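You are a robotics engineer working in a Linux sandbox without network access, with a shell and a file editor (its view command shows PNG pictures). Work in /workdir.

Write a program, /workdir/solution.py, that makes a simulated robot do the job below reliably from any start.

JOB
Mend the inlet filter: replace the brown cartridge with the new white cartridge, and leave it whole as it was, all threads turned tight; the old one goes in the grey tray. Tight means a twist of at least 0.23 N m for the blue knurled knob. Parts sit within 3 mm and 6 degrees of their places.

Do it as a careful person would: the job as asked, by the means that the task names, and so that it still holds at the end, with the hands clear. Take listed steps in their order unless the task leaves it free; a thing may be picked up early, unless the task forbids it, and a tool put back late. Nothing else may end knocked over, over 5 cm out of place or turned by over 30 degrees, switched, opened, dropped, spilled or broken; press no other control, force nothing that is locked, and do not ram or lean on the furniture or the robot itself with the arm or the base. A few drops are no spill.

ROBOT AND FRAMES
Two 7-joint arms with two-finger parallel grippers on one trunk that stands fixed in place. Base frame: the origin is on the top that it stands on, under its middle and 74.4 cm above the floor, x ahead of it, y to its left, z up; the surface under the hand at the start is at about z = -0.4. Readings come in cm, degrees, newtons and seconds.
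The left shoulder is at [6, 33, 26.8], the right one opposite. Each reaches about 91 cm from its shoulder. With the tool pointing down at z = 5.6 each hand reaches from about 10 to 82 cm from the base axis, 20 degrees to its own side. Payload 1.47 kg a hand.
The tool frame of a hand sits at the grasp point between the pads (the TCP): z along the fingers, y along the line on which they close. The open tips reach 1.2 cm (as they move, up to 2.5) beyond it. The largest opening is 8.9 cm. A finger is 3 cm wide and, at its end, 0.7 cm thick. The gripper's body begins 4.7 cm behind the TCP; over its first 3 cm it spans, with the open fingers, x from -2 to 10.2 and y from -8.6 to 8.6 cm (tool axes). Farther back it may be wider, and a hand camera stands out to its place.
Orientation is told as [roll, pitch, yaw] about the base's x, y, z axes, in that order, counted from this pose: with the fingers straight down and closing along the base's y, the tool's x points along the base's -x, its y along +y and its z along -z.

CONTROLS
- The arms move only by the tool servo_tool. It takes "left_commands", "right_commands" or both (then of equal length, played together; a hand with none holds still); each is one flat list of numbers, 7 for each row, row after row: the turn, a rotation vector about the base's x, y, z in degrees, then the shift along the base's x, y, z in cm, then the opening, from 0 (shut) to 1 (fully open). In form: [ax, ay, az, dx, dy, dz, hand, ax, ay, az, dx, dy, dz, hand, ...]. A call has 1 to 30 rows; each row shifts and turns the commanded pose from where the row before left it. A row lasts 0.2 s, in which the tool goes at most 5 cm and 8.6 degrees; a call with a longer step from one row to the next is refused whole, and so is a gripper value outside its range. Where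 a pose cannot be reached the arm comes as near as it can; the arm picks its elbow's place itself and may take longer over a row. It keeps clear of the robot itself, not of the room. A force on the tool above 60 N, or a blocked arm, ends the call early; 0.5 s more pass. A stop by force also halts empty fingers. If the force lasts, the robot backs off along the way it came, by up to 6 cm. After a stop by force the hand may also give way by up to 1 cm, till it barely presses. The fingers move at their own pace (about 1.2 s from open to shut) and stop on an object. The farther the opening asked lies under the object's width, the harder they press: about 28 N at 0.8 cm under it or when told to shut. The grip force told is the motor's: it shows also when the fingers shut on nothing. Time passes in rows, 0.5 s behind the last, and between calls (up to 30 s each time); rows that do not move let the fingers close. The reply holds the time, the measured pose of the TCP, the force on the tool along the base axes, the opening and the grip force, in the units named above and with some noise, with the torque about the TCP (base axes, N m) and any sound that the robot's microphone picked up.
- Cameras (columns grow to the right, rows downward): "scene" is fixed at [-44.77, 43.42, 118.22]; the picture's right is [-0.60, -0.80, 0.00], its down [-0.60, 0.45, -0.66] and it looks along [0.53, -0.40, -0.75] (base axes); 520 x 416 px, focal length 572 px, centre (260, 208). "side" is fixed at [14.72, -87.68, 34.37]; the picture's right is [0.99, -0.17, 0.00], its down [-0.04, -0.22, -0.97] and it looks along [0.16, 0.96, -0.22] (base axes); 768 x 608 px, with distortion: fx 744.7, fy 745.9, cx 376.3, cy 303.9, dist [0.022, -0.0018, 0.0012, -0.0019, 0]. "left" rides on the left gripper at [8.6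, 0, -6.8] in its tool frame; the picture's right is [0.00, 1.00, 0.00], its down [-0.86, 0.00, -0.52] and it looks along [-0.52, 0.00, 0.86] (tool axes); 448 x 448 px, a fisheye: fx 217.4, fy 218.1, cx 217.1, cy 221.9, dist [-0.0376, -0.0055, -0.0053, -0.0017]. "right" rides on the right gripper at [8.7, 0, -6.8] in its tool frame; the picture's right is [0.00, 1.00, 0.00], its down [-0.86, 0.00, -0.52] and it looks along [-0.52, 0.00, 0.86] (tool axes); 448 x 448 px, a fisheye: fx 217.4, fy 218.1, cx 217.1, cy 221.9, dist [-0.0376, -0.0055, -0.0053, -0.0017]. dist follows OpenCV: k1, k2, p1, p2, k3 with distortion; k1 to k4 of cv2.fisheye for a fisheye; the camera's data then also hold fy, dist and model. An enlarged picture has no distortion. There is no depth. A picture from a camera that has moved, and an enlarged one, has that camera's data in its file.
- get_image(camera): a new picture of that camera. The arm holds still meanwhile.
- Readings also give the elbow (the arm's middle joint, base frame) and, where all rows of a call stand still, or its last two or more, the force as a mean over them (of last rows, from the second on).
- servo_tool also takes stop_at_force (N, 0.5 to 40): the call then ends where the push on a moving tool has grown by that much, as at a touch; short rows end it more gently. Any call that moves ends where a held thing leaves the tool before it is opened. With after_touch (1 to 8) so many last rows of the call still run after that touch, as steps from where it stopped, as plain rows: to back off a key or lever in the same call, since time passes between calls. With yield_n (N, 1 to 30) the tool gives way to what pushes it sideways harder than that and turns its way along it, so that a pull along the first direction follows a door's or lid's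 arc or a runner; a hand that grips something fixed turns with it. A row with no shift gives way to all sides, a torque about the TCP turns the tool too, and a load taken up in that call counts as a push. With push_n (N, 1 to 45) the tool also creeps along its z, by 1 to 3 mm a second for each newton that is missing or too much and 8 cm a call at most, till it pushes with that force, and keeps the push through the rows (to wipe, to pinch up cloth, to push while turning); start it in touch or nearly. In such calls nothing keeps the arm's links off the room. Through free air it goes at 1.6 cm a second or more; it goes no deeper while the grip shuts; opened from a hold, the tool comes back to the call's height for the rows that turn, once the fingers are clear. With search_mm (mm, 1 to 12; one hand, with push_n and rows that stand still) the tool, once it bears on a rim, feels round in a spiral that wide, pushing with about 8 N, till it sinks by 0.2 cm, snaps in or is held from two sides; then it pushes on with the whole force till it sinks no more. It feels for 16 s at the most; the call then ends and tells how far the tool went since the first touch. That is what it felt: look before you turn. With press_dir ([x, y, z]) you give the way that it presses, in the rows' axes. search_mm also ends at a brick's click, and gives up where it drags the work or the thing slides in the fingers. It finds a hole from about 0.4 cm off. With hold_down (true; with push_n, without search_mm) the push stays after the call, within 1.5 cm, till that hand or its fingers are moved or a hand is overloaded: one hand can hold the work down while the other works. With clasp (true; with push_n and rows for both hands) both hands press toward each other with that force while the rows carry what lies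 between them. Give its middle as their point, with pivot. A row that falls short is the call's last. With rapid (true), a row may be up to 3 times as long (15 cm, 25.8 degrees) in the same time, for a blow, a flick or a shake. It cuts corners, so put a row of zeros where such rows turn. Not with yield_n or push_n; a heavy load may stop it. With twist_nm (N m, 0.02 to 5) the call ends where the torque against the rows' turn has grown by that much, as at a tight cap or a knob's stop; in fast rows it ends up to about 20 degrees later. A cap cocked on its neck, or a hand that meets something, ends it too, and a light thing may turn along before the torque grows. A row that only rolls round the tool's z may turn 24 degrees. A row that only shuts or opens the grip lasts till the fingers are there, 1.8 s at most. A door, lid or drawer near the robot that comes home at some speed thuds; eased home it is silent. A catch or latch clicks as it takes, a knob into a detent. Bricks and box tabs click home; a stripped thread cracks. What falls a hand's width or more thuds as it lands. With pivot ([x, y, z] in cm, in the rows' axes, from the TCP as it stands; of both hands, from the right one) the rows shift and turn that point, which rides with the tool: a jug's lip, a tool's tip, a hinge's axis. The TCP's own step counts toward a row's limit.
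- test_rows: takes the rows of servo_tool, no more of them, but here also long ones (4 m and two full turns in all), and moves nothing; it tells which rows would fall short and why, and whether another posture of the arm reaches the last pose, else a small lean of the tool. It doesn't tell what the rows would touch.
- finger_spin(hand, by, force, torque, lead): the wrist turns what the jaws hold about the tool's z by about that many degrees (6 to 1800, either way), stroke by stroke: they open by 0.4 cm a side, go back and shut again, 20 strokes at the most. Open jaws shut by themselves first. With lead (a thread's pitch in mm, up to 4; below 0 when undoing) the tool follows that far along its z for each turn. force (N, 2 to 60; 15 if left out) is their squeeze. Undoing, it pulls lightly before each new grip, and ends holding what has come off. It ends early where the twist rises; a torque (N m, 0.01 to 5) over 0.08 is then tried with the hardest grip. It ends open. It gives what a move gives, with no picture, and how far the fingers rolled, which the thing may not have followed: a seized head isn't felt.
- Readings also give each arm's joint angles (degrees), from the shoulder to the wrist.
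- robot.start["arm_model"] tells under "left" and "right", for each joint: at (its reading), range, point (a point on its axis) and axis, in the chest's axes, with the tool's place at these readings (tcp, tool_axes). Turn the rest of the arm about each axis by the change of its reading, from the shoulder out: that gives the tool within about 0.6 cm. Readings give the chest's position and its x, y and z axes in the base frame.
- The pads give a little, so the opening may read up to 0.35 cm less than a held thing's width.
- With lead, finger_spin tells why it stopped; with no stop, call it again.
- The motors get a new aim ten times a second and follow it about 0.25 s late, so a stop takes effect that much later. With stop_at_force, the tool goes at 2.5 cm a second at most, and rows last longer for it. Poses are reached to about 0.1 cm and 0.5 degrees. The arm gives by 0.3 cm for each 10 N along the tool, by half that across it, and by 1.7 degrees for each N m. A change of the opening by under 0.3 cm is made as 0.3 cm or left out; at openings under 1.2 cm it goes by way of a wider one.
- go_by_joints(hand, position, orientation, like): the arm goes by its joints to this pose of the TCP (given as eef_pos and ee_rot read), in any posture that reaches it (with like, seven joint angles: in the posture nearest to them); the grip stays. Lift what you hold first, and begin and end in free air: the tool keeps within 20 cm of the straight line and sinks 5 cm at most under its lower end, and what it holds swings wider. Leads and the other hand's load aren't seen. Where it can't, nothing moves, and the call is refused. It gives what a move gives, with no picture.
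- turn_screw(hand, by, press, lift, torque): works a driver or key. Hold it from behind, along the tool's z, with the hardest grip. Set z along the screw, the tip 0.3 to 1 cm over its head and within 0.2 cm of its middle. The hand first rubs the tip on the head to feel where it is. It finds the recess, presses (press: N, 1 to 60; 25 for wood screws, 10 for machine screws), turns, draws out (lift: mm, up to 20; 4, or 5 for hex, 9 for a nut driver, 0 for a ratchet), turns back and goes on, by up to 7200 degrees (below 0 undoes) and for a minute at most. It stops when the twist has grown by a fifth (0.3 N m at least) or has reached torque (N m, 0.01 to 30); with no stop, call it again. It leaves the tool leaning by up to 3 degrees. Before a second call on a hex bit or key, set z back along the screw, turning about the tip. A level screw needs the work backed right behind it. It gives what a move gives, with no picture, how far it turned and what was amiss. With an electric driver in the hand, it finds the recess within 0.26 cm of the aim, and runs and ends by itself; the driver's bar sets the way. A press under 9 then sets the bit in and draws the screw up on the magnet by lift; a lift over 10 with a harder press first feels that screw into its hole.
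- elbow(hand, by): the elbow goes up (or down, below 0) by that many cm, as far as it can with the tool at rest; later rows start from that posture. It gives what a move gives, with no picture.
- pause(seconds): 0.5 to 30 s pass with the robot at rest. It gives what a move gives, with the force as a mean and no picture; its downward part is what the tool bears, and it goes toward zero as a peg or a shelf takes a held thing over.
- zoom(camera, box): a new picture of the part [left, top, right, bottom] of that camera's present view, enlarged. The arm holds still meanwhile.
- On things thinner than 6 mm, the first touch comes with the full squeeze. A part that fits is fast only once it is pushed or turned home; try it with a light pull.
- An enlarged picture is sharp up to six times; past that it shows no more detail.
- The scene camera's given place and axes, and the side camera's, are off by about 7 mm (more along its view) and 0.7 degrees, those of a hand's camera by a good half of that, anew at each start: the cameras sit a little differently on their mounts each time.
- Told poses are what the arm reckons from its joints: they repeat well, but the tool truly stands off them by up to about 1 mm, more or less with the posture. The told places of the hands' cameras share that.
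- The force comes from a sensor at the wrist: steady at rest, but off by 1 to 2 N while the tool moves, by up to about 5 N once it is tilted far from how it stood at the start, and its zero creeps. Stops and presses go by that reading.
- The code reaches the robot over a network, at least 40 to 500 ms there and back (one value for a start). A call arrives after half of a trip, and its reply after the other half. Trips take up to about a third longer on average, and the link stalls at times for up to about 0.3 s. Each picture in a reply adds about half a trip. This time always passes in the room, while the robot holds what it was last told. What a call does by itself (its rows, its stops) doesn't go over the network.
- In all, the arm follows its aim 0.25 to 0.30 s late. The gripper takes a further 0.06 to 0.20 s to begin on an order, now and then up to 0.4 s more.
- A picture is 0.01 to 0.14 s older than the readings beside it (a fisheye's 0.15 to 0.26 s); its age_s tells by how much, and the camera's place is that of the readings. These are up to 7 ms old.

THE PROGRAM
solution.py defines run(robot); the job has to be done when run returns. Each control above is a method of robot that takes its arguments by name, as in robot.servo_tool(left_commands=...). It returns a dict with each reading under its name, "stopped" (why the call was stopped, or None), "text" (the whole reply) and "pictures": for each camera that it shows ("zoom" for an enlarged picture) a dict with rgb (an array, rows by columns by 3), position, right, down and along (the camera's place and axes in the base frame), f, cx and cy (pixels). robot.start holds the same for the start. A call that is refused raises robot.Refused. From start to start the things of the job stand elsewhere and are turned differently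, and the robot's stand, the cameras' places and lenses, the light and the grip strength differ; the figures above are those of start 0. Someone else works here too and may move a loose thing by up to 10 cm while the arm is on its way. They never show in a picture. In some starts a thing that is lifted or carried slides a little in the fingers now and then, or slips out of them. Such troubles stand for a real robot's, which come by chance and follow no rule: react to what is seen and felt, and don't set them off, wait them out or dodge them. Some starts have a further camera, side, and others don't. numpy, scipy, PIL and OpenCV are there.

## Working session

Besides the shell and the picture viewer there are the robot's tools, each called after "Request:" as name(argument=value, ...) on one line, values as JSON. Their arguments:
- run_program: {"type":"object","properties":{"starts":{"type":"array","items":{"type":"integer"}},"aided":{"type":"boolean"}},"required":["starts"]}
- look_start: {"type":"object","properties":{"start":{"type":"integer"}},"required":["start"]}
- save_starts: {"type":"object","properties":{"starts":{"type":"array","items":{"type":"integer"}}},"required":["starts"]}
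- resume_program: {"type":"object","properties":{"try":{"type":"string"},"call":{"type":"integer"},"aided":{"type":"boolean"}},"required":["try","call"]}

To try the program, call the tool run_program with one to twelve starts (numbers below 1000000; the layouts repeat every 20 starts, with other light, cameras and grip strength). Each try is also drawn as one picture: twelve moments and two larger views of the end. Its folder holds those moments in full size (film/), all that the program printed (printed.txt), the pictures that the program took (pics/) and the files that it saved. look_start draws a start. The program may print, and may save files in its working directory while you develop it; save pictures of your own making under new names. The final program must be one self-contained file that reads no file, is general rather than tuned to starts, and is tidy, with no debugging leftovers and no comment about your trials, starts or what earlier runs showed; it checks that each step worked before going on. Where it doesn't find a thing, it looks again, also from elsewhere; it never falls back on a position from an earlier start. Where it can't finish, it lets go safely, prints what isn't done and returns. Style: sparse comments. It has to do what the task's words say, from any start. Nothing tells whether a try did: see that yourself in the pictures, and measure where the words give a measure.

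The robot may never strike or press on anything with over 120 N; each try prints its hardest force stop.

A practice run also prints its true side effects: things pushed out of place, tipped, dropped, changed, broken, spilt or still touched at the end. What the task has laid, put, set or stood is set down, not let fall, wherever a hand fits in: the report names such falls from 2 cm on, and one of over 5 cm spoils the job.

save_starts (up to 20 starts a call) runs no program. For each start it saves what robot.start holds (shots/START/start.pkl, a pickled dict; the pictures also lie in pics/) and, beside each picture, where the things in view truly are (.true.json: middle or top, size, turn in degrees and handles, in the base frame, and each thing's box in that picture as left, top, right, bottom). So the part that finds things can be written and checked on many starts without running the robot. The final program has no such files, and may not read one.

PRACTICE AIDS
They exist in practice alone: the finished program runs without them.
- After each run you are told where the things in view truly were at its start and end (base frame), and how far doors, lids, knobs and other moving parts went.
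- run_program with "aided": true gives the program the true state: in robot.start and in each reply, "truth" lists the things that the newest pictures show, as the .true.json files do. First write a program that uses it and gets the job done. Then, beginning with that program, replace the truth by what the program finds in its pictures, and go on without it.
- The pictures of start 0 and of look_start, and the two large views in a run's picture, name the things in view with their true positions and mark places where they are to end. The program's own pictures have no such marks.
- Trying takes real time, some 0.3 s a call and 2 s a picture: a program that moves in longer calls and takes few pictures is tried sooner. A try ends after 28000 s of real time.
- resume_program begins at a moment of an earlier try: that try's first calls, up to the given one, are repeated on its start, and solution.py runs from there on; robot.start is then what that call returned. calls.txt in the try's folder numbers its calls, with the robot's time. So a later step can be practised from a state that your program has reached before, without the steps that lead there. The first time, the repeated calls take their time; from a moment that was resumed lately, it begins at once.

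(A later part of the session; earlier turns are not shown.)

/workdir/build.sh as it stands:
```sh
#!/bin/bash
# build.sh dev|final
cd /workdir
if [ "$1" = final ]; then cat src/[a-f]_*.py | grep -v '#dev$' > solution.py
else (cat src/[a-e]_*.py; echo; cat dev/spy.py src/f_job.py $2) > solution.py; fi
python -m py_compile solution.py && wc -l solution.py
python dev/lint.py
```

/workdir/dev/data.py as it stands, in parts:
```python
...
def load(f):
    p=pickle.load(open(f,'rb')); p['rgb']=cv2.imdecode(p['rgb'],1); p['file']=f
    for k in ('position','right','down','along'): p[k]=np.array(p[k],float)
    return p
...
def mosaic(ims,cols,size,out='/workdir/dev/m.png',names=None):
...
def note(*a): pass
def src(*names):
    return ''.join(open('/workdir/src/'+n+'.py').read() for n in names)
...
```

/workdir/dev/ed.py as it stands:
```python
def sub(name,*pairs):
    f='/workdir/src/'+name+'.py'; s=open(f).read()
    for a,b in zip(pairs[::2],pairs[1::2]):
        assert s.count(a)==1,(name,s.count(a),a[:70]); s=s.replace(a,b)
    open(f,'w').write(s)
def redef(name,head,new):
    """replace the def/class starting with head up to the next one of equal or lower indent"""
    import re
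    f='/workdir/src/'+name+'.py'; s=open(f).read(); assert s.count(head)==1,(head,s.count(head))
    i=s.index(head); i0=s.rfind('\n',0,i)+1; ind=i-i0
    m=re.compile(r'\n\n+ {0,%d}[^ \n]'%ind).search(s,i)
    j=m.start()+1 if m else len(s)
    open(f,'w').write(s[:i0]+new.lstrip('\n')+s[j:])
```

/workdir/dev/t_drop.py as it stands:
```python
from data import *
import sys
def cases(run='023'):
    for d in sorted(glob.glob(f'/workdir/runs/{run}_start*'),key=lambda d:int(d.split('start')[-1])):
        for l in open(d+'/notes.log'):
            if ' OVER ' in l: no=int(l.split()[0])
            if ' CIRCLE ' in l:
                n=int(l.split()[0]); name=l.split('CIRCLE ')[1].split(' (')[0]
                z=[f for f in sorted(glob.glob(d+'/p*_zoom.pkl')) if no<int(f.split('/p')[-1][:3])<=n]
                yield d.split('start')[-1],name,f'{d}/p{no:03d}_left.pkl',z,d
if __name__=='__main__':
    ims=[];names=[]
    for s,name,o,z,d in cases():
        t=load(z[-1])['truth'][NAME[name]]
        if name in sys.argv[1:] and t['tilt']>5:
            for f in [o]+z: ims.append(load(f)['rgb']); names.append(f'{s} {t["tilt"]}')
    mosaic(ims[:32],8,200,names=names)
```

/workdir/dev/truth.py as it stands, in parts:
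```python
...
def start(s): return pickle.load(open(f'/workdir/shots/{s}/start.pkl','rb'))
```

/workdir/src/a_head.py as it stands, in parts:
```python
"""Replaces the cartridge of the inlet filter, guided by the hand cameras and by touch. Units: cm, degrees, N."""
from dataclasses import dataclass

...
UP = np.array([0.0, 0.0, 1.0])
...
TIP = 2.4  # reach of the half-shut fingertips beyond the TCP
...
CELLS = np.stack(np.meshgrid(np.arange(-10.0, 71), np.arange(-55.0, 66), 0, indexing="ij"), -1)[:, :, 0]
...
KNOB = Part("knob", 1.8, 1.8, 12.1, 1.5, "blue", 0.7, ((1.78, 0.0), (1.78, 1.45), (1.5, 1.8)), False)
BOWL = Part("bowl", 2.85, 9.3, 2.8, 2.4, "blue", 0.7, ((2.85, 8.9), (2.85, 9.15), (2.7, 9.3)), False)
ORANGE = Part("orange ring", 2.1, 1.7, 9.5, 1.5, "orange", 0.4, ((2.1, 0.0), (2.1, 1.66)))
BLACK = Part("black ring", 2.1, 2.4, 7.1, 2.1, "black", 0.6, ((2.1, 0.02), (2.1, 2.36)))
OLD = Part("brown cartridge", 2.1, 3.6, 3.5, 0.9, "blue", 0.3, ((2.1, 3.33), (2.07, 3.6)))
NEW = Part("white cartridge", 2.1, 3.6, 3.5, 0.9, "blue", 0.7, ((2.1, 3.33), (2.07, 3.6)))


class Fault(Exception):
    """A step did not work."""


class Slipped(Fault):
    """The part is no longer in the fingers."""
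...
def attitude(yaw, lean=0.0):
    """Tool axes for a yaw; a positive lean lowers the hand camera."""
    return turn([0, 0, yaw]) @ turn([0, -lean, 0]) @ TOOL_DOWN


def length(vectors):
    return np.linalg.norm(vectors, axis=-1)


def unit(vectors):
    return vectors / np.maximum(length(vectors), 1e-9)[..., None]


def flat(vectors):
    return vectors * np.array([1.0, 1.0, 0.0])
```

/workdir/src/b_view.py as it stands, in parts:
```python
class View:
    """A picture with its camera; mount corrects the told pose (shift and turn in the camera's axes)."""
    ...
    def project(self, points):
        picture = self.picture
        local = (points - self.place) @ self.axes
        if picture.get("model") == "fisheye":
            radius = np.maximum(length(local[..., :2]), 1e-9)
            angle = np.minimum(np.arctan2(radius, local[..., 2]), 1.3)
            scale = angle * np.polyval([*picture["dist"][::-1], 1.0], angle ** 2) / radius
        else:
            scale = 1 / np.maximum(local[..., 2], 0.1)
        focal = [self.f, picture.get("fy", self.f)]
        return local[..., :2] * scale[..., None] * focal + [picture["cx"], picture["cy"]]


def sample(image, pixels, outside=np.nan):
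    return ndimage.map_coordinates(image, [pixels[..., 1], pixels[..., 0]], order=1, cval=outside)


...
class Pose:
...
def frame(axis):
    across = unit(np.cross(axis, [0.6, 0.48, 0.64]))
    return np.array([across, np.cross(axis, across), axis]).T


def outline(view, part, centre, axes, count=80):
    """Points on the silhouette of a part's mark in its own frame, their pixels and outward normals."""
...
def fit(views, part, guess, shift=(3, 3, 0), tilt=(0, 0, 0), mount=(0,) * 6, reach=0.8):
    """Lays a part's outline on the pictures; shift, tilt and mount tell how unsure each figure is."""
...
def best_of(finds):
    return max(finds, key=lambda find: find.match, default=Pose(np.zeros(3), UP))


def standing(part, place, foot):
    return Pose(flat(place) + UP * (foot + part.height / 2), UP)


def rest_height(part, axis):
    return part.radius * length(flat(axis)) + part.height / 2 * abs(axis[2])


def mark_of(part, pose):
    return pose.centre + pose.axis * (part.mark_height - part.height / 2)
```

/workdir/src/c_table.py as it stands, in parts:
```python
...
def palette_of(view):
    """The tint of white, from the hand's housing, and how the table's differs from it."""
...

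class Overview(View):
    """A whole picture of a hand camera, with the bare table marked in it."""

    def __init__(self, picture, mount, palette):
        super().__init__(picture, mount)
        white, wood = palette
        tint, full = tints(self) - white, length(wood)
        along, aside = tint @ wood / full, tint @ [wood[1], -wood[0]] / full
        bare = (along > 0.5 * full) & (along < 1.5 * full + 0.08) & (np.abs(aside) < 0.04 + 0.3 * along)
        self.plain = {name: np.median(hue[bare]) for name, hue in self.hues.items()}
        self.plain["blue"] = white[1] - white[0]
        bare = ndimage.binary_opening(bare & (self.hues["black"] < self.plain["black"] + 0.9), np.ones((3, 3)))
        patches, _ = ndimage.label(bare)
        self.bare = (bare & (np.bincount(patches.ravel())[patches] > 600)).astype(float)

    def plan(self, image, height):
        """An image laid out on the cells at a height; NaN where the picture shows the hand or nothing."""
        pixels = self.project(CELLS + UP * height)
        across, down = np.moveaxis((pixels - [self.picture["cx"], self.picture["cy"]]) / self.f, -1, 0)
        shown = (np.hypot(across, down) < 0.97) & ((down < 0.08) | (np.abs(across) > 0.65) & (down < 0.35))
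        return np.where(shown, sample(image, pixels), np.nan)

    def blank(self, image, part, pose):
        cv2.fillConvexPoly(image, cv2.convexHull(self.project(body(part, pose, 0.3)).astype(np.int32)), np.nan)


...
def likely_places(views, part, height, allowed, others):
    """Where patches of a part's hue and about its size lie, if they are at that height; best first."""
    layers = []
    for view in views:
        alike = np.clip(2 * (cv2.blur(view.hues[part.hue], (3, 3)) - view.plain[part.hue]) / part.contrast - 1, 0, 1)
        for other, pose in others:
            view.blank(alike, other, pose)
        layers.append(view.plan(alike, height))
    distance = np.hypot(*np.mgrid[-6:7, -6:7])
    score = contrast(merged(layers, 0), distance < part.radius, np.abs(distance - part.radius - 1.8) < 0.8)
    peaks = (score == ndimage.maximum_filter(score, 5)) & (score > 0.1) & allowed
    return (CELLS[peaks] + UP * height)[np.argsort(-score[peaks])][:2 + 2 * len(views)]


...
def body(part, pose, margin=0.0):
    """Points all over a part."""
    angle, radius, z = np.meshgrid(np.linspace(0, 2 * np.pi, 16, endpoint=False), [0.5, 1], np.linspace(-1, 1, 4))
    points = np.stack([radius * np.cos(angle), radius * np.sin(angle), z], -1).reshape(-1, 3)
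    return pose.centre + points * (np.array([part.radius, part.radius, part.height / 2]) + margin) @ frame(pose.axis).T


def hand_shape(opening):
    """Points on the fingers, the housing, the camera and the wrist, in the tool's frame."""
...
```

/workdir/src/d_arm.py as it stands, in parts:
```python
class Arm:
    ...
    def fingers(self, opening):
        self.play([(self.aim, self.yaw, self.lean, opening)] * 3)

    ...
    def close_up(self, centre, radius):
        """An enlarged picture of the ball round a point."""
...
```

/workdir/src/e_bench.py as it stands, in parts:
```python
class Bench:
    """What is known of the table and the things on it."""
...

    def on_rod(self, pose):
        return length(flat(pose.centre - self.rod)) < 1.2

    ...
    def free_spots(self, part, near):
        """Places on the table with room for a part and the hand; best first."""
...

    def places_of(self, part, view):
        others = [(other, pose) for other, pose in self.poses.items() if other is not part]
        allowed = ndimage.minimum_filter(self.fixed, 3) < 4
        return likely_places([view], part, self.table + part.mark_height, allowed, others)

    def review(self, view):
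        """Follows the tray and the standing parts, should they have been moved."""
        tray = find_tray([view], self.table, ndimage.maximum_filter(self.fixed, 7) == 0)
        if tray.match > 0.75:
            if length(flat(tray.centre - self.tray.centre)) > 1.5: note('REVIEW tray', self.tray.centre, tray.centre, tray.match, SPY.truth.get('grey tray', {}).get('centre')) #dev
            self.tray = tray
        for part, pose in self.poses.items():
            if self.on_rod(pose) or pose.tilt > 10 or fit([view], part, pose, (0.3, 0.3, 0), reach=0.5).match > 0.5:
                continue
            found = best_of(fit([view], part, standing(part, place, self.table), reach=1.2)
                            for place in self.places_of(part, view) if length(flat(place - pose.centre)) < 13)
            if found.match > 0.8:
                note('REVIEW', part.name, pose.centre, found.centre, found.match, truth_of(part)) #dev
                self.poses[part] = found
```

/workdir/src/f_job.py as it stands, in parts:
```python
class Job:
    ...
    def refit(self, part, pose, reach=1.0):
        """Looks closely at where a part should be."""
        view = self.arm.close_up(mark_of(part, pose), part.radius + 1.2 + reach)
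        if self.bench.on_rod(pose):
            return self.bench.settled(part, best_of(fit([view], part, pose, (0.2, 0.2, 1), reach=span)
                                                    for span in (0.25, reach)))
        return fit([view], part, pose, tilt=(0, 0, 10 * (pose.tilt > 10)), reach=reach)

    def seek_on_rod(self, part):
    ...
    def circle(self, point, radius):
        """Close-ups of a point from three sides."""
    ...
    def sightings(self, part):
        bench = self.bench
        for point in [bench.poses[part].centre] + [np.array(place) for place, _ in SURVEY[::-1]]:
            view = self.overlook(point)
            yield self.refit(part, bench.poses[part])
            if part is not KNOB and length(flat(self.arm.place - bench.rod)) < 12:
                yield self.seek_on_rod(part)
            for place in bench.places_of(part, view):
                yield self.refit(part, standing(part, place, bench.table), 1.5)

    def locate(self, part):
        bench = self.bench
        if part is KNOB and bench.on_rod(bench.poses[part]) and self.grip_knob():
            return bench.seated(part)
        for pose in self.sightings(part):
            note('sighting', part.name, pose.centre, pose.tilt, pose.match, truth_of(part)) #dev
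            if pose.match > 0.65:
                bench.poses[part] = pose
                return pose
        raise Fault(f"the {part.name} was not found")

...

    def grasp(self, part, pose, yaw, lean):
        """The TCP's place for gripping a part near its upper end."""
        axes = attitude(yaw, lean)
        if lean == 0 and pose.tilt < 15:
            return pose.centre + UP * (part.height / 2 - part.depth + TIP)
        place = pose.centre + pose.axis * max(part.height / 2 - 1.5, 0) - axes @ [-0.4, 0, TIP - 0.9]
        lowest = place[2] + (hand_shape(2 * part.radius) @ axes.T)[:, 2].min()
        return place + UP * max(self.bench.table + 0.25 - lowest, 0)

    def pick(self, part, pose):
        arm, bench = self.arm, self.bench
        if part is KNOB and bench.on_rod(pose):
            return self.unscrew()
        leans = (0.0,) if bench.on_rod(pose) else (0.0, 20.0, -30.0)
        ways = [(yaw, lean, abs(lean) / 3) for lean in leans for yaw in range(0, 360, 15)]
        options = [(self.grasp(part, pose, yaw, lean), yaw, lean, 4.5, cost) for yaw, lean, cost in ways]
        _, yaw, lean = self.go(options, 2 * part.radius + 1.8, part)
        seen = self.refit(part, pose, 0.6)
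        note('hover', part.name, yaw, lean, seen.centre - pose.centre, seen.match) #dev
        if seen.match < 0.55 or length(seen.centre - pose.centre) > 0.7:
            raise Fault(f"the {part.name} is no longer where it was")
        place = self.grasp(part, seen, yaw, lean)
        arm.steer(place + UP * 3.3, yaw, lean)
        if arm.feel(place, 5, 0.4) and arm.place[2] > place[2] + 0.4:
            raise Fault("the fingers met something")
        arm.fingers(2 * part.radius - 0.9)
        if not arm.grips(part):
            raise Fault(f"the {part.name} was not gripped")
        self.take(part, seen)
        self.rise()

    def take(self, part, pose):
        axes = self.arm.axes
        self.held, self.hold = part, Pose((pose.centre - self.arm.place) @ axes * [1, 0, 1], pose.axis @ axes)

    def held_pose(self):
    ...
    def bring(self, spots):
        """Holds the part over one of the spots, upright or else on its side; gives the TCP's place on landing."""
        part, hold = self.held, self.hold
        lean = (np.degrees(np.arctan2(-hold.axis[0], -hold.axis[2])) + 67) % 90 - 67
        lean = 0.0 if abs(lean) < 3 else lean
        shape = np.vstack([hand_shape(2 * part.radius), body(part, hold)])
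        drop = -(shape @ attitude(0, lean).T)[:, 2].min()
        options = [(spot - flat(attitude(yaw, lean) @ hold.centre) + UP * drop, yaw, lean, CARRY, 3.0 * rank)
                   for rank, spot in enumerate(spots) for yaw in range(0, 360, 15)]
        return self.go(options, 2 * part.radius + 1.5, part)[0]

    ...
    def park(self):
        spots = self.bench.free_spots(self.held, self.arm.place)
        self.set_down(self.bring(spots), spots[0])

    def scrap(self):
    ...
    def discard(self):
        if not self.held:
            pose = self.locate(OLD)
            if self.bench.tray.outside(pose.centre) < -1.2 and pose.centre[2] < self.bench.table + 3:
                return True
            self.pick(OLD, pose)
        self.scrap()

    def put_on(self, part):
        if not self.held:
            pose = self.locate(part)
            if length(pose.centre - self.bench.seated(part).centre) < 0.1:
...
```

View /workdir/dev/m.png

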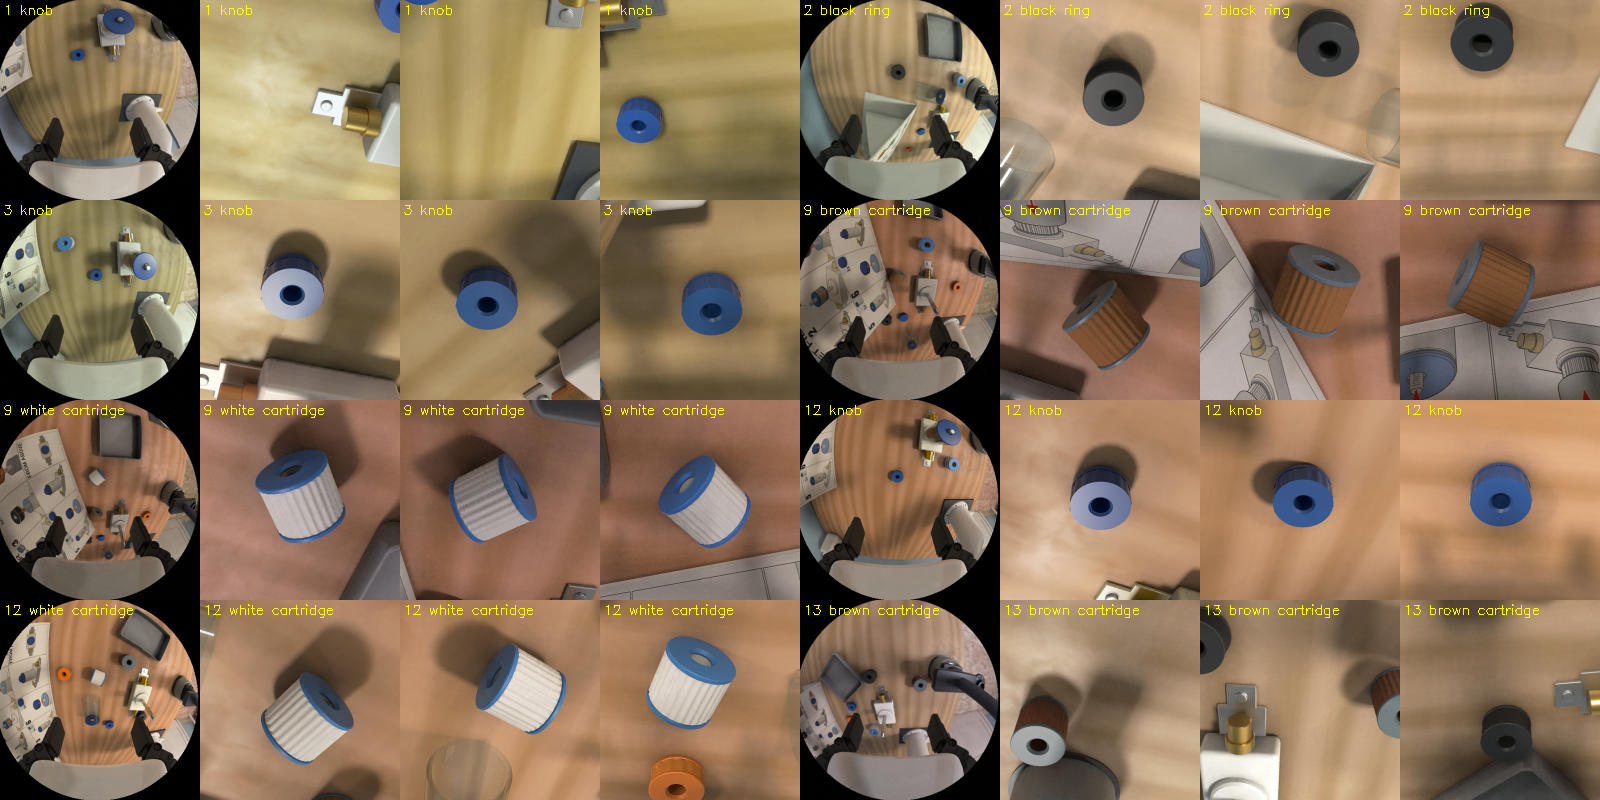

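```bash
cd /workdir/dev && cat > t_any.py <<'EOF'
from t_drop import *
import re,time,dataclasses
exec(src('a_head','b_view','c_table','d_arm','e_bench'))
np.set_printoptions(precision=2,suppress=True,linewidth=200)
def calib(d):
    l=[l for l in open(d+'/notes.log') if ' gauge ' in l][-1]
    a=re.findall(r'\[([^\]]*)\]',l); return np.array(a[0].split(),float),float(l.split(']')[1].split()[0]),np.array(a[1].split(),float)
def ring(pose,z,r):
    a=np.linspace(0,2*np.pi,24,endpoint=False)
    return pose.centre+np.c_[r*np.cos(a),r*np.sin(a),np.full(24,z)]@frame(pose.axis).T
if __name__=='__main__':
    # knob hole cue
    out={0:[],180:[]}
    for d in glob.glob('/workdir/runs/02[13]_start*'):
        rod,table,mount=calib(d)
        if d.endswith('023_start1'): continue
        for f in glob.glob(d+'/p*_zoom.pkl'):
            p=pickle.load(open(f,'rb')); t=p['truth']['blue knurled knob']
            if t['centre'][2]>1.2: continue
            v=np.array(t['centre'])-p['position']; 
            if np.degrees(np.arccos(unit(v)@unit(np.array(p['along']))))>3: continue
            view=View(load(f),mount); pose=fit([view],KNOB,standing(KNOB,np.array(t['centre']),table))
            if pose.match<0.5: continue
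            dk=[sample(view.hues['black'],view.project(ring(pose,0.9,r))) for r in (0.45,0.55,0.85)]
            out[t['tilt']].append((pose.match,np.mean(dk[0]-dk[2]),np.mean(dk[1]-dk[2]),np.median(dk[1]-dk[2])))
    for k,v in out.items(): v=np.array(v); print(k,len(v),v.min(0),v.max(0))
EOF
python t_any.py
```

```text
0 47 [ 0.84 -0.06 -0.05 -0.05] [1.   0.15 0.13 0.09]Traceback (most recent call last):
  File "/workdir/dev/t_any.py", line 26, in <module>
    for k,v in out.items(): v=np.array(v); print(k,len(v),v.min(0),v.max(0))
                                                          ~~~~~^^^
    return umr_minimum(a, axis, None, out, keepdims, initial, where)
ValueError: zero-size array to reduction operation minimum which has no identity
```

```bash
cd /workdir/dev && sed -i 's/)))>3: continue/)))>8: continue/' t_any.py && python t_any.py
cat > t_any2.py <<'EOF'
from t_any import *
DIRECTIONS = unit(np.array([axis for axis in np.ndindex(3, 3, 3) if axis != (1, 1, 1)]) - 1.0)
def any_pose(views, part, place, table):
    guesses = [Pose(flat(place - axis * (part.mark_height - part.height / 2)) + UP * (table + rest_height(part, axis)), axis) for axis in DIRECTIONS]
    rough = best_of(fit(views, part, guess, (2, 2, 1.5), (25, 25, 25), reach=1.8) for guess in guesses)
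    return fit(views, part, rough, (1, 1, 1), (10, 10, 10))
rng=np.random.default_rng(0)
for s,name,o,z,d in cases():
    t=load(z[-1])['truth'][NAME[name]]
    if t['centre'][2]>3 or s=='1' or (s,name) in (('2','white cartridge'),('13','white cartridge')): continue
    if t['tilt']!=90 and s not in ('3',): continue
    part=[p for p in (KNOB,BOWL,ORANGE,BLACK,OLD,NEW) if p.name==name][0]
    rod,table,mount=calib(d); views=[View(load(f),mount) for f in z]
    c=np.array(t['centre'])
    place=c
    if part is BOWL:
        ov=Overview(load(o),mount,palette_of(View(load(d+'/p000_left.pkl'),np.zeros(6))))
        place=likely_places([ov],part,table+2.85,length(flat(CELLS-c))<6,[])[0]
    else: place=c+flat(rng.normal(0,0.8,3))
    t0=time.time(); ones=[any_pose([v],part,place,table) for v in views]; t1=time.time()
    pose=any_pose(views,part,place,table)
    print(s,name,t['tilt'],'single',np.array([p.match for p in ones]),'all',round(pose.match,2),pose.centre-c,round(pose.tilt),'t',round((t1-t0)/3,1),round(time.time()-t1,1))
    if part is BOWL:
        cap=mark_of(part,pose)
        for ax in (pose.axis,-pose.axis):
            q=Pose(cap-ax*4.45,ax)
            WALL=dataclasses.replace(BOWL,contrast=0.25,mark=((2.7,0),(2.7,8.9)))
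            f=fit(views,WALL,q,(0.1,0.1,0.1),reach=0.2)
            def step(v):
                _,px,n=outline(v,WALL,q.centre,frame(ax)); k=0.4*v.f/length(q.centre-v.place)
                return sample(v.hues['blue'],px-k*n)-sample(v.hues['blue'],px+k*n)
            st=np.concatenate([step(v) for v in views])
            print('    ',length(q.centre-c).round(2),f.match.round(2),np.nanmedian(st).round(2),np.mean(st>0.05).round(2))
EOF
python t_any2.py
```

```text
0 50 [ 0.84 -0.06 -0.05 -0.05] [1.   0.15 0.13 0.09]
180 11 [0.7  0.15 0.13 0.03] [0.91 0.66 0.43 0.34]Traceback (most recent call last):
  File "/workdir/dev/t_any2.py", line 18, in <module>
    place=likely_places([ov],part,table+2.85,length(flat(CELLS-c))<6,[])[0]
          ~~~~~~~~~~~~~~~~~~~~~~~~~~~~~~~~~~~~~~~~~~~~~~~~~~~~~~~~~~~~~~^^^
IndexError: index 0 is out of bounds for axis 0 with size 0
```

```bash
cd /workdir/dev && python - <<'EOF'
s=open('t_any.py').read()
s=s.replace("            out[t['tilt']].append((pose.match,np.mean(dk[0]-dk[2]),np.mean(dk[1]-dk[2]),np.median(dk[1]-dk[2])))","""            x,y=np.mgrid[-0.9:0.9:37j,-0.9:0.9:37j]
            patch=sample(view.hues['black'],view.project(pose.centre+np.stack([x,y,0*x+0.9],-1)))
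            out[t['tilt']].append((pose.match,np.std((ndimage.gaussian_filter(patch,1.5)-ndimage.gaussian_filter(patch,4))[4:-4,4:-4])*10,np.std(ndimage.gaussian_laplace(patch,2.5)[4:-4,4:-4])*100))""")
open('t_any.py','w').write(s)
EOF
python t_any.py
cat > t_cand.py <<'EOF'
from t_any import *
PARTS=(KNOB,BOWL,ORANGE,BLACK,OLD,NEW)
ims=[];names=[]
for s,name,o,z,d in cases():
    t=load(z[-1])['truth'][NAME[name]]
    if t['tilt']!=90: continue
    part=[p for p in PARTS if p.name==name][0]
    rod,table,mount=calib(d)
    ov=Overview(load(o),mount,palette_of(View(load(d+'/p000_left.pkl'),np.zeros(6))))
    c=ov.project(np.array(t['centre'])).astype(int); box=np.s_[c[1]-80:c[1]+80,c[0]-80:c[0]+80]
    alike=np.clip(2 * (cv2.blur(ov.hues[part.hue], (3, 3)) - ov.plain[part.hue]) / part.contrast - 1, 0, 1)
    ims+=[ov.picture['rgb'][box],np.dstack([255-255*ov.bare,alike*255,128+100*(ov.hues['blue']-ov.plain['blue'])])[box]]; names+=[s+name]*2
mosaic(ims,8,200,names=names)
EOF
python t_cand.py
```

```text
0 50 [0.84 0.01 0.02] [1.   0.24 0.39]
180 11 [0.7  0.78 1.36] [0.91 1.43 2.41]
```

View /workdir/dev/m.png

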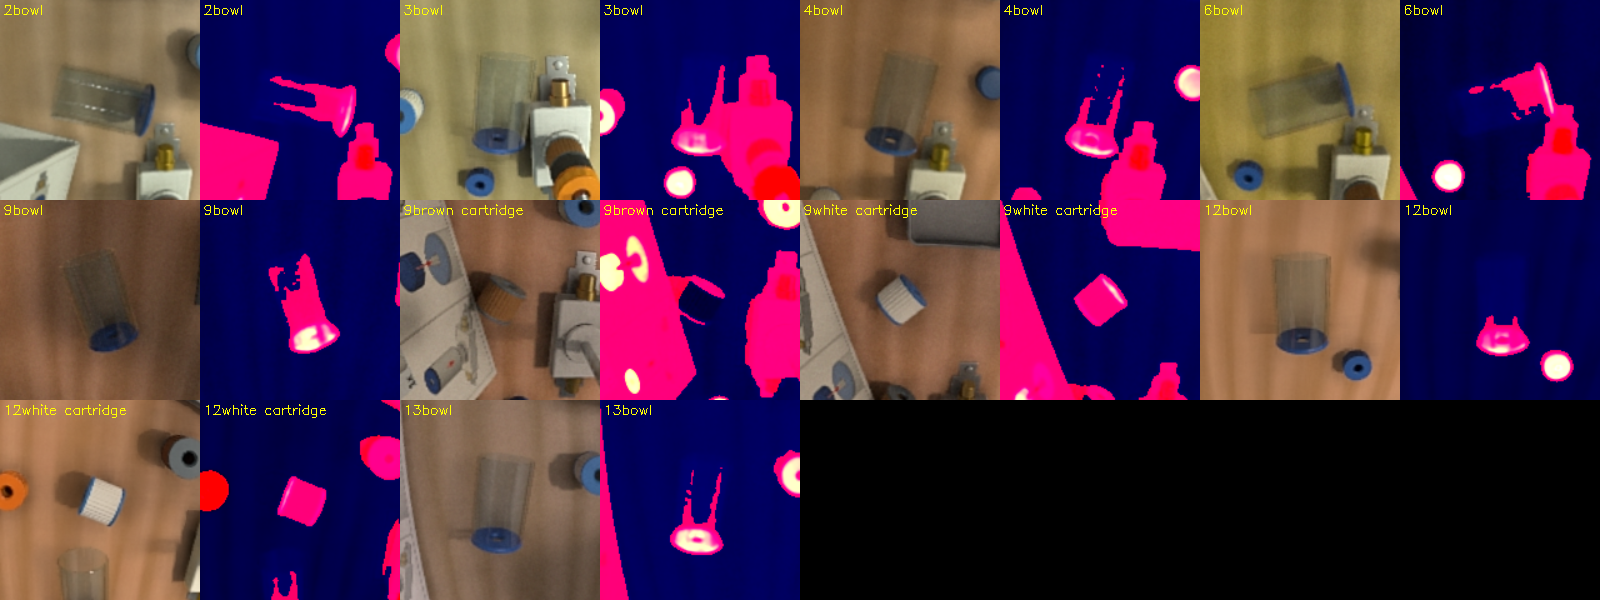

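```bash
cd /workdir/dev && cat > e3.py <<'EOF'
from ed import *
open('/workdir/src/b_view.py','a').write('''

def any_pose(views, part, place, table):
    """Finds a part that the first view shows in the direction of a place, however it lies."""
    ray, guesses = place - views[0].place, []
    for axis in unit(np.array([index for index in np.ndindex(3, 3, 3) if index != (1, 1, 1)]) - 1.0):
        offset = axis * (part.mark_height - part.height / 2) * (0.5 if part.reversible else 1)
        rise = table + rest_height(part, axis) + offset[2] - place[2]
        guesses.append(Pose(place + ray * rise / ray[2] - offset, axis))
    rough = best_of(fit(views, part, guess, (2, 2, 0.7), (25, 25, 25), reach=1.8) for guess in guesses)
    return right_way_round(views, part, fit(views, part, rough, (1, 1, 1), (10, 10, 10)), table)


def right_way_round(views, part, pose, table):
    """An outline fits either way round; the knob's hole and the bowl's greyish wall tell which is true."""
    flipped = Pose(pose.centre if part.reversible else 2 * mark_of(part, pose) - pose.centre, -pose.axis, pose.match)
    if part.reversible:
        return pose if pose.axis[2] > 0 else flipped
    if part is KNOB:
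        view = max(views, key=lambda view: abs(unit(view.place - pose.centre) @ pose.axis))
        facing, averted = (pose, flipped) if (view.place - pose.centre) @ pose.axis > 0 else (flipped, pose)
        across, along = np.mgrid[-0.9:0.9:37j, -0.9:0.9:37j]
        face = np.stack([across, along, np.full_like(along, part.height / 2)], -1) @ frame(facing.axis).T
        patch = sample(view.hues["black"], view.project(pose.centre + face))
        return averted if ndimage.gaussian_laplace(patch, 2.5)[4:-4, 4:-4].std() > 0.008 else facing
    if abs(pose.axis[2]) > 0.7:
        return min(pose, flipped, key=lambda option: abs(option.centre[2] - table - part.height / 2))

    def wall_share(option):
        shares = []
        for view in views:
            _, pixels, normals = outline(view, WALL, option.centre, frame(option.axis))
            gap = normals * 0.4 * view.f / length(option.centre - view.place)
            shares.append(sample(view.hues["blue"], pixels - gap) - sample(view.hues["blue"], pixels + gap) > 0.05)
        return np.mean(shares)

    return max(pose, flipped, key=wall_share)
''')
sub('a_head','from dataclasses import dataclass','from dataclasses import dataclass, replace',
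'''

class Fault(''','''WALL = replace(BOWL, mark=((2.7, 0.0), (2.7, 8.9)))


class Fault(''')
sub('a_head','3.6)))WALL','3.6)))\nWALL') if '3.6)))WALL' in open('/workdir/src/a_head.py').read() else 0
sub('c_table','''        patches, _ = ndimage.label(bare)
        self.bare = (bare & (np.bincount(patches.ravel())[patches] > 600)).astype(float)
''','''        bare &= patch_sizes(bare) > 600
        self.bare, self.islands = bare.astype(float), ~bare & (patch_sizes(~bare) < 3500)
''','''class Overview(View):''','''def patch_sizes(mask):
    patches, _ = ndimage.label(mask)
    return np.bincount(patches.ravel())[patches]


class Overview(View):''',
'''        for other, pose in others:
            view.blank(alike''','''        alike = np.maximum(alike, 0.4 * view.islands)
        for other, pose in others:
            view.blank(alike''','(score > 0.1)','(score > 0.05)')
EOF
python e3.py; sed -n 52,60p ../src/a_head.py; cat > t_any2.py <<'EOF'
from t_any import *
PARTS=(KNOB,BOWL,ORANGE,BLACK,OLD,NEW)
rng=np.random.default_rng(0); B={}
for s,name,o,z,d in cases():
    t=load(z[-1])['truth'][NAME[name]]
    if t['centre'][2]>3 or s=='1' or (s,name) in (('2','white cartridge'),('13','white cartridge')): continue
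    if t['tilt']!=90 and s not in ('3',) and name!='knob': continue
    part=[p for p in PARTS if p.name==name][0]
    rod,table,mount=calib(d); views=[View(load(f),mount) for f in z]
    pal=palette_of(View(load(d+'/p000_left.pkl'),np.zeros(6)))
    if d not in B: B[d]=Bench([Overview(load(f'{d}/p{n:03d}_left.pkl'),mount,pal) for n in (6,8,10,12)],table)
    b=B[d]; ov=Overview(load(o),mount,pal)
    b.poses={p:Pose(np.array(ov.picture['truth'][NAME[p.name]]['centre']),UP) for p in PARTS}
    c=np.array(t['centre']); pl=b.places_of(part,ov)
    miss=[length(np.cross(unit(p-ov.place),c-ov.place)) for p in pl]
    ok=[i for i,m in enumerate(miss) if m<(5.5 if part is BOWL else 2.5)]
    print(s,name,t['tilt'],'cands',np.round(miss),end=' ')
    if not ok: print(); continue
    p=pl[ok[0]]; place=p+(p-ov.place)*(c[2]-p[2])/(p-ov.place)[2]
    t0=time.time(); ones=[any_pose([v],part,place,table) for v in views]; t1=time.time()
    pose=any_pose(views,part,place,table)
    print('single',np.array([p.match for p in ones]),'all',round(pose.match,2),pose.centre-c,round(pose.tilt),'t',round((t1-t0)/3,1),round(time.time()-t1,1))
EOF
python t_any2.py
```

```text
KNOB = Part("knob", 1.8, 1.8, 12.1, 1.5, "blue", 0.7, ((1.78, 0.0), (1.78, 1.45), (1.5, 1.8)), False)
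BOWL = Part("bowl", 2.85, 9.3, 2.8, 2.4, "blue", 0.7, ((2.85, 8.9), (2.85, 9.15), (2.7, 9.3)), False)
ORANGE = Part("orange ring", 2.1, 1.7, 9.5, 1.5, "orange", 0.4, ((2.1, 0.0), (2.1, 1.66)))
BLACK = Part("black ring", 2.1, 2.4, 7.1, 2.1, "black", 0.6, ((2.1, 0.02), (2.1, 2.36)))
OLD = Part("brown cartridge", 2.1, 3.6, 3.5, 0.9, "blue", 0.3, ((2.1, 3.33), (2.07, 3.6)))
NEW = Part("white cartridge", 2.1, 3.6, 3.5, 0.9, "blue", 0.7, ((2.1, 3.33), (2.07, 3.6)))
WALL = replace(BOWL, mark=((2.7, 0.0), (2.7, 8.9)))
2 knob 0 cands [1.] single [1.   0.95 0.79] all 0.86 [ 0.01 -0.01  0.01] 7 t 0.6 1.2
2 bowl 90 cands [3.] single [0.68 0.65 1.  ] all 0.71 [-0.11  0.   -0.09] 90 t 0.5 1.0
3 knob 180 cands [ 1. 10. 10.] single [0.86 1.   0.99] all 0.92 [-0.03  0.03 -0.13] 180 t 0.6 1.0
3 bowl 90 cands [20.] 
3 orange ring 180 cands [ 0. 19. 14. 14.] single [1. 1. 1.] all 1.0 [-0.04 -0.04 -0.12] 1 t 0.6 1.0
3 black ring 180 cands [ 0. 19. 17. 22.] single [0.34 1.   1.  ] all 0.89 [-0.01 -0.01 -0.06] 1 t 0.6 1.0
3 brown cartridge 0 cands [ 2. 20.] single [0.71 0.97 0.91] all 0.39 [ 1.58 -1.61  1.13] 54 t 0.6 1.0
3 white cartridge 0 cands [ 1. 19.] single [1. 1. 1.] all 1.0 [ 0.    0.02 -0.09] 0 t 0.5 1.0
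4 knob 0 cands [ 0. 25. 24.] single [0.95 0.99 1.  ] all 0.99 [-0.02 -0.01 -0.39] 1 t 0.6 1.0
4 bowl 90 cands [18. 18. 18.  6.] 
6 knob 180 cands [0.] single [0.97 1.   1.  ] all 0.99 [-0.07 -0.02 -0.11] 178 t 0.5 1.0
6 bowl 90 cands [20.] 
9 bowl 90 cands [ 3. 18.] single [0.62 0.62 0.91] all 0.74 [ 0.02 -0.06 -0.08] 90 t 0.6 1.0
9 brown cartridge 90 cands [22. 22. 23.] 
9 white cartridge 90 cands [ 0. 10.] single [1. 1. 1.] all 0.99 [ 0.08 -0.   -0.15] 90 t 0.5 1.0
12 knob 180 cands [ 0. 24. 23.] single [0.91 0.99 1.  ] all 0.95 [ 0.05 -0.04 -0.2 ] 180 t 0.6 1.0
12 bowl 90 cands [17.  2.  4.  5.] single [0.55 0.81 0.62] all 0.62 [-0.13 -0.02 -0.03] 90 t 0.5 0.9
12 white cartridge 90 cands [1.] single [1. 1. 1.] all 0.98 [-0.    0.03 -0.12] 90 t 0.5 0.9
13 knob 180 cands [0.] single [0.91 0.93 0.94] all 0.85 [-0.03  0.11  0.22] 177 t 0.6 1.0
13 bowl 90 cands [ 4.  4. 13. 13.] single [0.94 0.89 0.85] all 0.75 [-0.15 -0.13  0.06] 90 t 0.5 0.9
```

```bash
cd /workdir/dev && cat > t_any3.py <<'EOF'
from t_any import *
PARTS=(KNOB,BOWL,ORANGE,BLACK,OLD,NEW)
B={}
for s,name,o,z,d in cases():
    t=load(z[-1])['truth'][NAME[name]]
    if t['tilt']!=90: continue
    part=[p for p in PARTS if p.name==name][0]
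    rod,table,mount=calib(d)
    pal=palette_of(View(load(d+'/p000_left.pkl'),np.zeros(6)))
    if d not in B: B[d]=Bench([Overview(load(f'{d}/p{n:03d}_left.pkl'),mount,pal) for n in (6,8,10,12)],table)
    b=B[d]; fs=sorted(glob.glob(d+'/p*_left.pkl')); res={}
    for f in fs[fs.index(o)-1:]:
        ov=Overview(load(f),mount,pal)
        b.poses={p:Pose(np.array(ov.picture['truth'][NAME[p.name]]['centre']),UP) for p in PARTS}
        c=b.poses[part].centre; others=[(q,p) for q,p in b.poses.items() if q is not part]
        for h in (part.mark_height,part.radius):
            pl=likely_places([ov],part,table+h,ndimage.minimum_filter(b.fixed, 3) < 4,others)
            ok=[i for i,p in enumerate(pl) if length(np.cross(unit(p-ov.place),c-ov.place))<(6.5 if part is BOWL else 3)]
            res.setdefault(h,[]).append(str(ok[0]) if ok else '-')
    print(s,name,*[''.join(v) for v in res.values()])
EOF
python t_any3.py
```

```text
2 bowl 0000--00-0 0000--01-0
3 bowl ---00-1------- 00--0--0--0--3
4 bowl 330--22-1---00 000--00000--00
6 bowl --000000000000 -0000000000000
9 bowl 00------------ 00------------
9 brown cartridge ----- -----
9 white cartridge 00 00
12 bowl 010301310--23- 000100100--00-
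12 white cartridge 00 10
13 bowl 00---------0-0 00--0------0-0
```

```bash
cd /workdir/dev && cat > e4.py <<'EOF'
from ed import *
sub('b_view','''

def sample(''','''
    def toward(self, point, height):
        """Where the line of sight to a point has a height."""
        return point + (point - self.place) * (height - point[2]) / (point[2] - self.place[2])


def sample(''','''    ray, guesses = place - views[0].place, []
''','''    guesses = []
''','''        rise = table + rest_height(part, axis) + offset[2] - place[2]
        guesses.append(Pose(place + ray * rise / ray[2] - offset, axis))
''','''        guesses.append(Pose(views[0].toward(place, table + rest_height(part, axis) + offset[2]) - offset, axis))
''')
s=open('/workdir/src/b_view.py').read().replace('picture["cy"]]\n    def toward','picture["cy"]]\n\n    def toward'); open('/workdir/src/b_view.py','w').write(s)
redef('e_bench','def places_of(self, part, view):','''
    def others(self, part):
        return [(other, pose) for other, pose in self.poses.items() if other is not part]

    def places_of(self, part, view):
        allowed = ndimage.minimum_filter(self.fixed, 3) < 4
        places = likely_places([view], part, self.table + part.radius, allowed, self.others(part))
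        return [view.toward(place, self.table + part.mark_height) for place in places]

    def is_free_for(self, part, pose):
        return self.on_rod(pose) or all(length(pose.centre - known.centre) > 1.6 for _, known in self.others(part))
''')
sub('e_bench','if found.match > 0.8:','if found.match > 0.8 and self.is_free_for(part, found):')
sub('f_job','''        return fit([view], part, pose, tilt=(0, 0, 10 * (pose.tilt > 10)), reach=reach)
''','''        seen = fit([view], part, pose, tilt=(0, 0, 10 * (10 < pose.tilt < 170)), reach=reach)
        return right_way_round([view], part, seen, self.bench.table) if part is KNOB and pose.tilt < 10 else seen
''','''            for place in bench.places_of(part, view):
                yield self.refit(part, standing(part, place, bench.table), 1.5)
''','''            hints = []
            for place in bench.places_of(part, view):
                yield self.refit(part, standing(part, place, bench.table), 1.5)
                hints.append(any_pose([self.arm.close_up(place, 5.5)], part, place, bench.table))
                note('hint', part.name, hints[-1].centre, hints[-1].tilt, hints[-1].match) #dev
            hint = best_of(hint for hint in hints if bench.is_free_for(part, hint))
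            if hint.match > 0.5:
                place = hint.centre if part.reversible else mark_of(part, hint)
                pose = any_pose(self.circle(place, 4 + part.height / 2), part, place, bench.table)
                yield bench.resting(part, pose)
''','if pose.match > 0.65:','if pose.match > (0.7 if pose.tilt < 10 else 0.55) and bench.is_free_for(part, pose):')
sub('e_bench','''    def on_rod(self, pose):''','''    def resting(self, part, pose):
        """A part that is seen about flat on the table is so."""
        if abs(pose.axis[2]) < 0.985 or abs(pose.centre[2] - self.table - part.height / 2) > 0.6:
            return pose
        return Pose(standing(part, pose.centre, self.table).centre, UP * np.sign(pose.axis[2]), pose.match)

    def on_rod(self, pose):''')
redef('f_job','def grasp(self, part, pose, yaw, lean):','''
    def grasp(self, part, pose, yaw, lean):
        """The TCP's place for gripping a part near its upper end."""
        axes = attitude(yaw, lean)
        if lean == 0 and pose.tilt < 15:
            return pose.centre + UP * (part.height / 2 - part.depth + TIP)
        end = pose.axis * np.sign(pose.axis[2] + 0.5)
        place = pose.centre + end * max(part.height / 2 - 1.5, 0) - axes @ [-0.4, 0, TIP - 0.9]
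        lowest = place[2] + (hand_shape(2 * part.radius) @ axes.T)[:, 2].min()
        return place + UP * max(self.bench.table + 0.25 - lowest, 0)

    def ways_to_grip(self, part, pose):
        """The fingers close across the part's axis, best at a lean from which it can be stood upright."""
        heading = np.degrees(np.arctan2(pose.axis[1], pose.axis[0]))
        for yaw in (heading, heading + 180) if 10 < pose.tilt < 170 else range(0, 360, 15):
            for lean in (0.0,) if self.bench.on_rod(pose) else (0.0, 18.0, 28.0, -30.0, -72.0):
                _, turns = righting(pose.axis @ attitude(yaw, lean))
                cost = abs(lean) / 3 + 60 * (turns % 2 if part.reversible else turns)
                yield self.grasp(part, pose, yaw, lean), yaw, lean, 4.5, cost
''')
sub('f_job','''        leans = (0.0,) if bench.on_rod(pose) else (0.0, 20.0, -30.0)
        ways = [(yaw, lean, abs(lean) / 3) for lean in leans for yaw in range(0, 360, 15)]
        options = [(self.grasp(part, pose, yaw, lean), yaw, lean, 4.5, cost) for yaw, lean, cost in ways]
        _, yaw, lean = self.go(options, 2 * part.radius + 1.8, part)
''','''        _, yaw, lean = self.go(self.ways_to_grip(part, pose), 2 * part.radius + 1.8, part)
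''','''        lean = (np.degrees(np.arctan2(-hold.axis[0], -hold.axis[2])) + 67) % 90 - 67
        lean = 0.0 if abs(lean) < 3 else lean
''','''        lean, _ = righting(hold.axis)
''','''        axes = self.arm.axes
        self.held, self.hold = part, Pose((pose.centre - self.arm.place) @ axes * [1, 0, 1], pose.axis @ axes)
''','''        between_pads = self.arm.axes * [1, 0, 1]
        self.held = part
        self.hold = Pose((pose.centre - self.arm.place) @ between_pads, unit(pose.axis @ between_pads))
''','''            self.pick(OLD, pose)
        self.scrap()
''','''            self.pick(OLD, pose)
        if abs(righting(self.hold.axis)[0]) < 20:
            self.scrap()
        else:
            self.park()
''','seen.match < 0.55 or length','seen.match < (0.55 if pose.tilt < 10 else 0.35) or length')
open('/workdir/src/a_head.py','a').write('''

def righting(axis):
    """The lean that sets a part with this axis in the tool's frame down flat, and the quarter turns it then lacks."""
    turns, lean = divmod(np.degrees(np.arctan2(-axis[0], -axis[2])) + 67, 90)
    return (lean - 67) * (abs(lean - 67) > 3), abs(turns)
''')
EOF
python e4.py; cat > drops.py <<'EOF'


_go = Job.go
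def go(self, options, opening, part=None):
    """practice only: lets a carried part go now and then, to exercise the recovery"""
    if not hasattr(self, 'rng'):
        self.rng = np.random.default_rng(int(abs(self.robot.start['left_eef_pos'][0]) * 1000) + SEED); self.done = set()
    rng, bench, held = self.rng, self.bench, self.held
    if held and held not in self.done and rng.random() < {KNOB: 0.5, BOWL: 0.5, NEW: 0.7, OLD: 0.4}.get(held, 0.15):
        self.done.add(held)
        high = rng.random() < 0.4 and held is not BOWL
        spot = bench.free_spots(held, bench.rod + rng.normal(0, 6, 3))[0]
        if high:
            spot = bench.rod + unit(flat(spot - bench.rod)) * rng.uniform(2, 6) + UP * bench.table
        lean = 0.0 if high else {KNOB: -65., BOWL: -40.}.get(held, rng.choice([-60., -80.]))
        shape = np.vstack([hand_shape(2 * held.radius), body(held, self.hold)])
        drop = -(shape @ attitude(0, lean).T)[:, 2].min() + (14.5 if high else 0.5 if held in (OLD, NEW) else 3)
        _go(self, [(spot - flat(attitude(yaw, lean) @ self.hold.centre) + UP * drop, yaw, lean, 0.0, rng.uniform(0, 3)) for yaw in range(0, 360, 30)], 2 * held.radius + 1.5, held)
        note('DROP', held.name, high, lean, spot)
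        self.arm.fingers(2 * held.radius + 2)
        raise Slipped('let go')
    return _go(self, options, opening, part)
Job.go = go
SEED = 0
EOF
cd .. && ./build.sh final && ./build.sh dev dev/drops.py
```

```text
1147 solution.py
unused ['run']
long [711]
1229 solution.py
```

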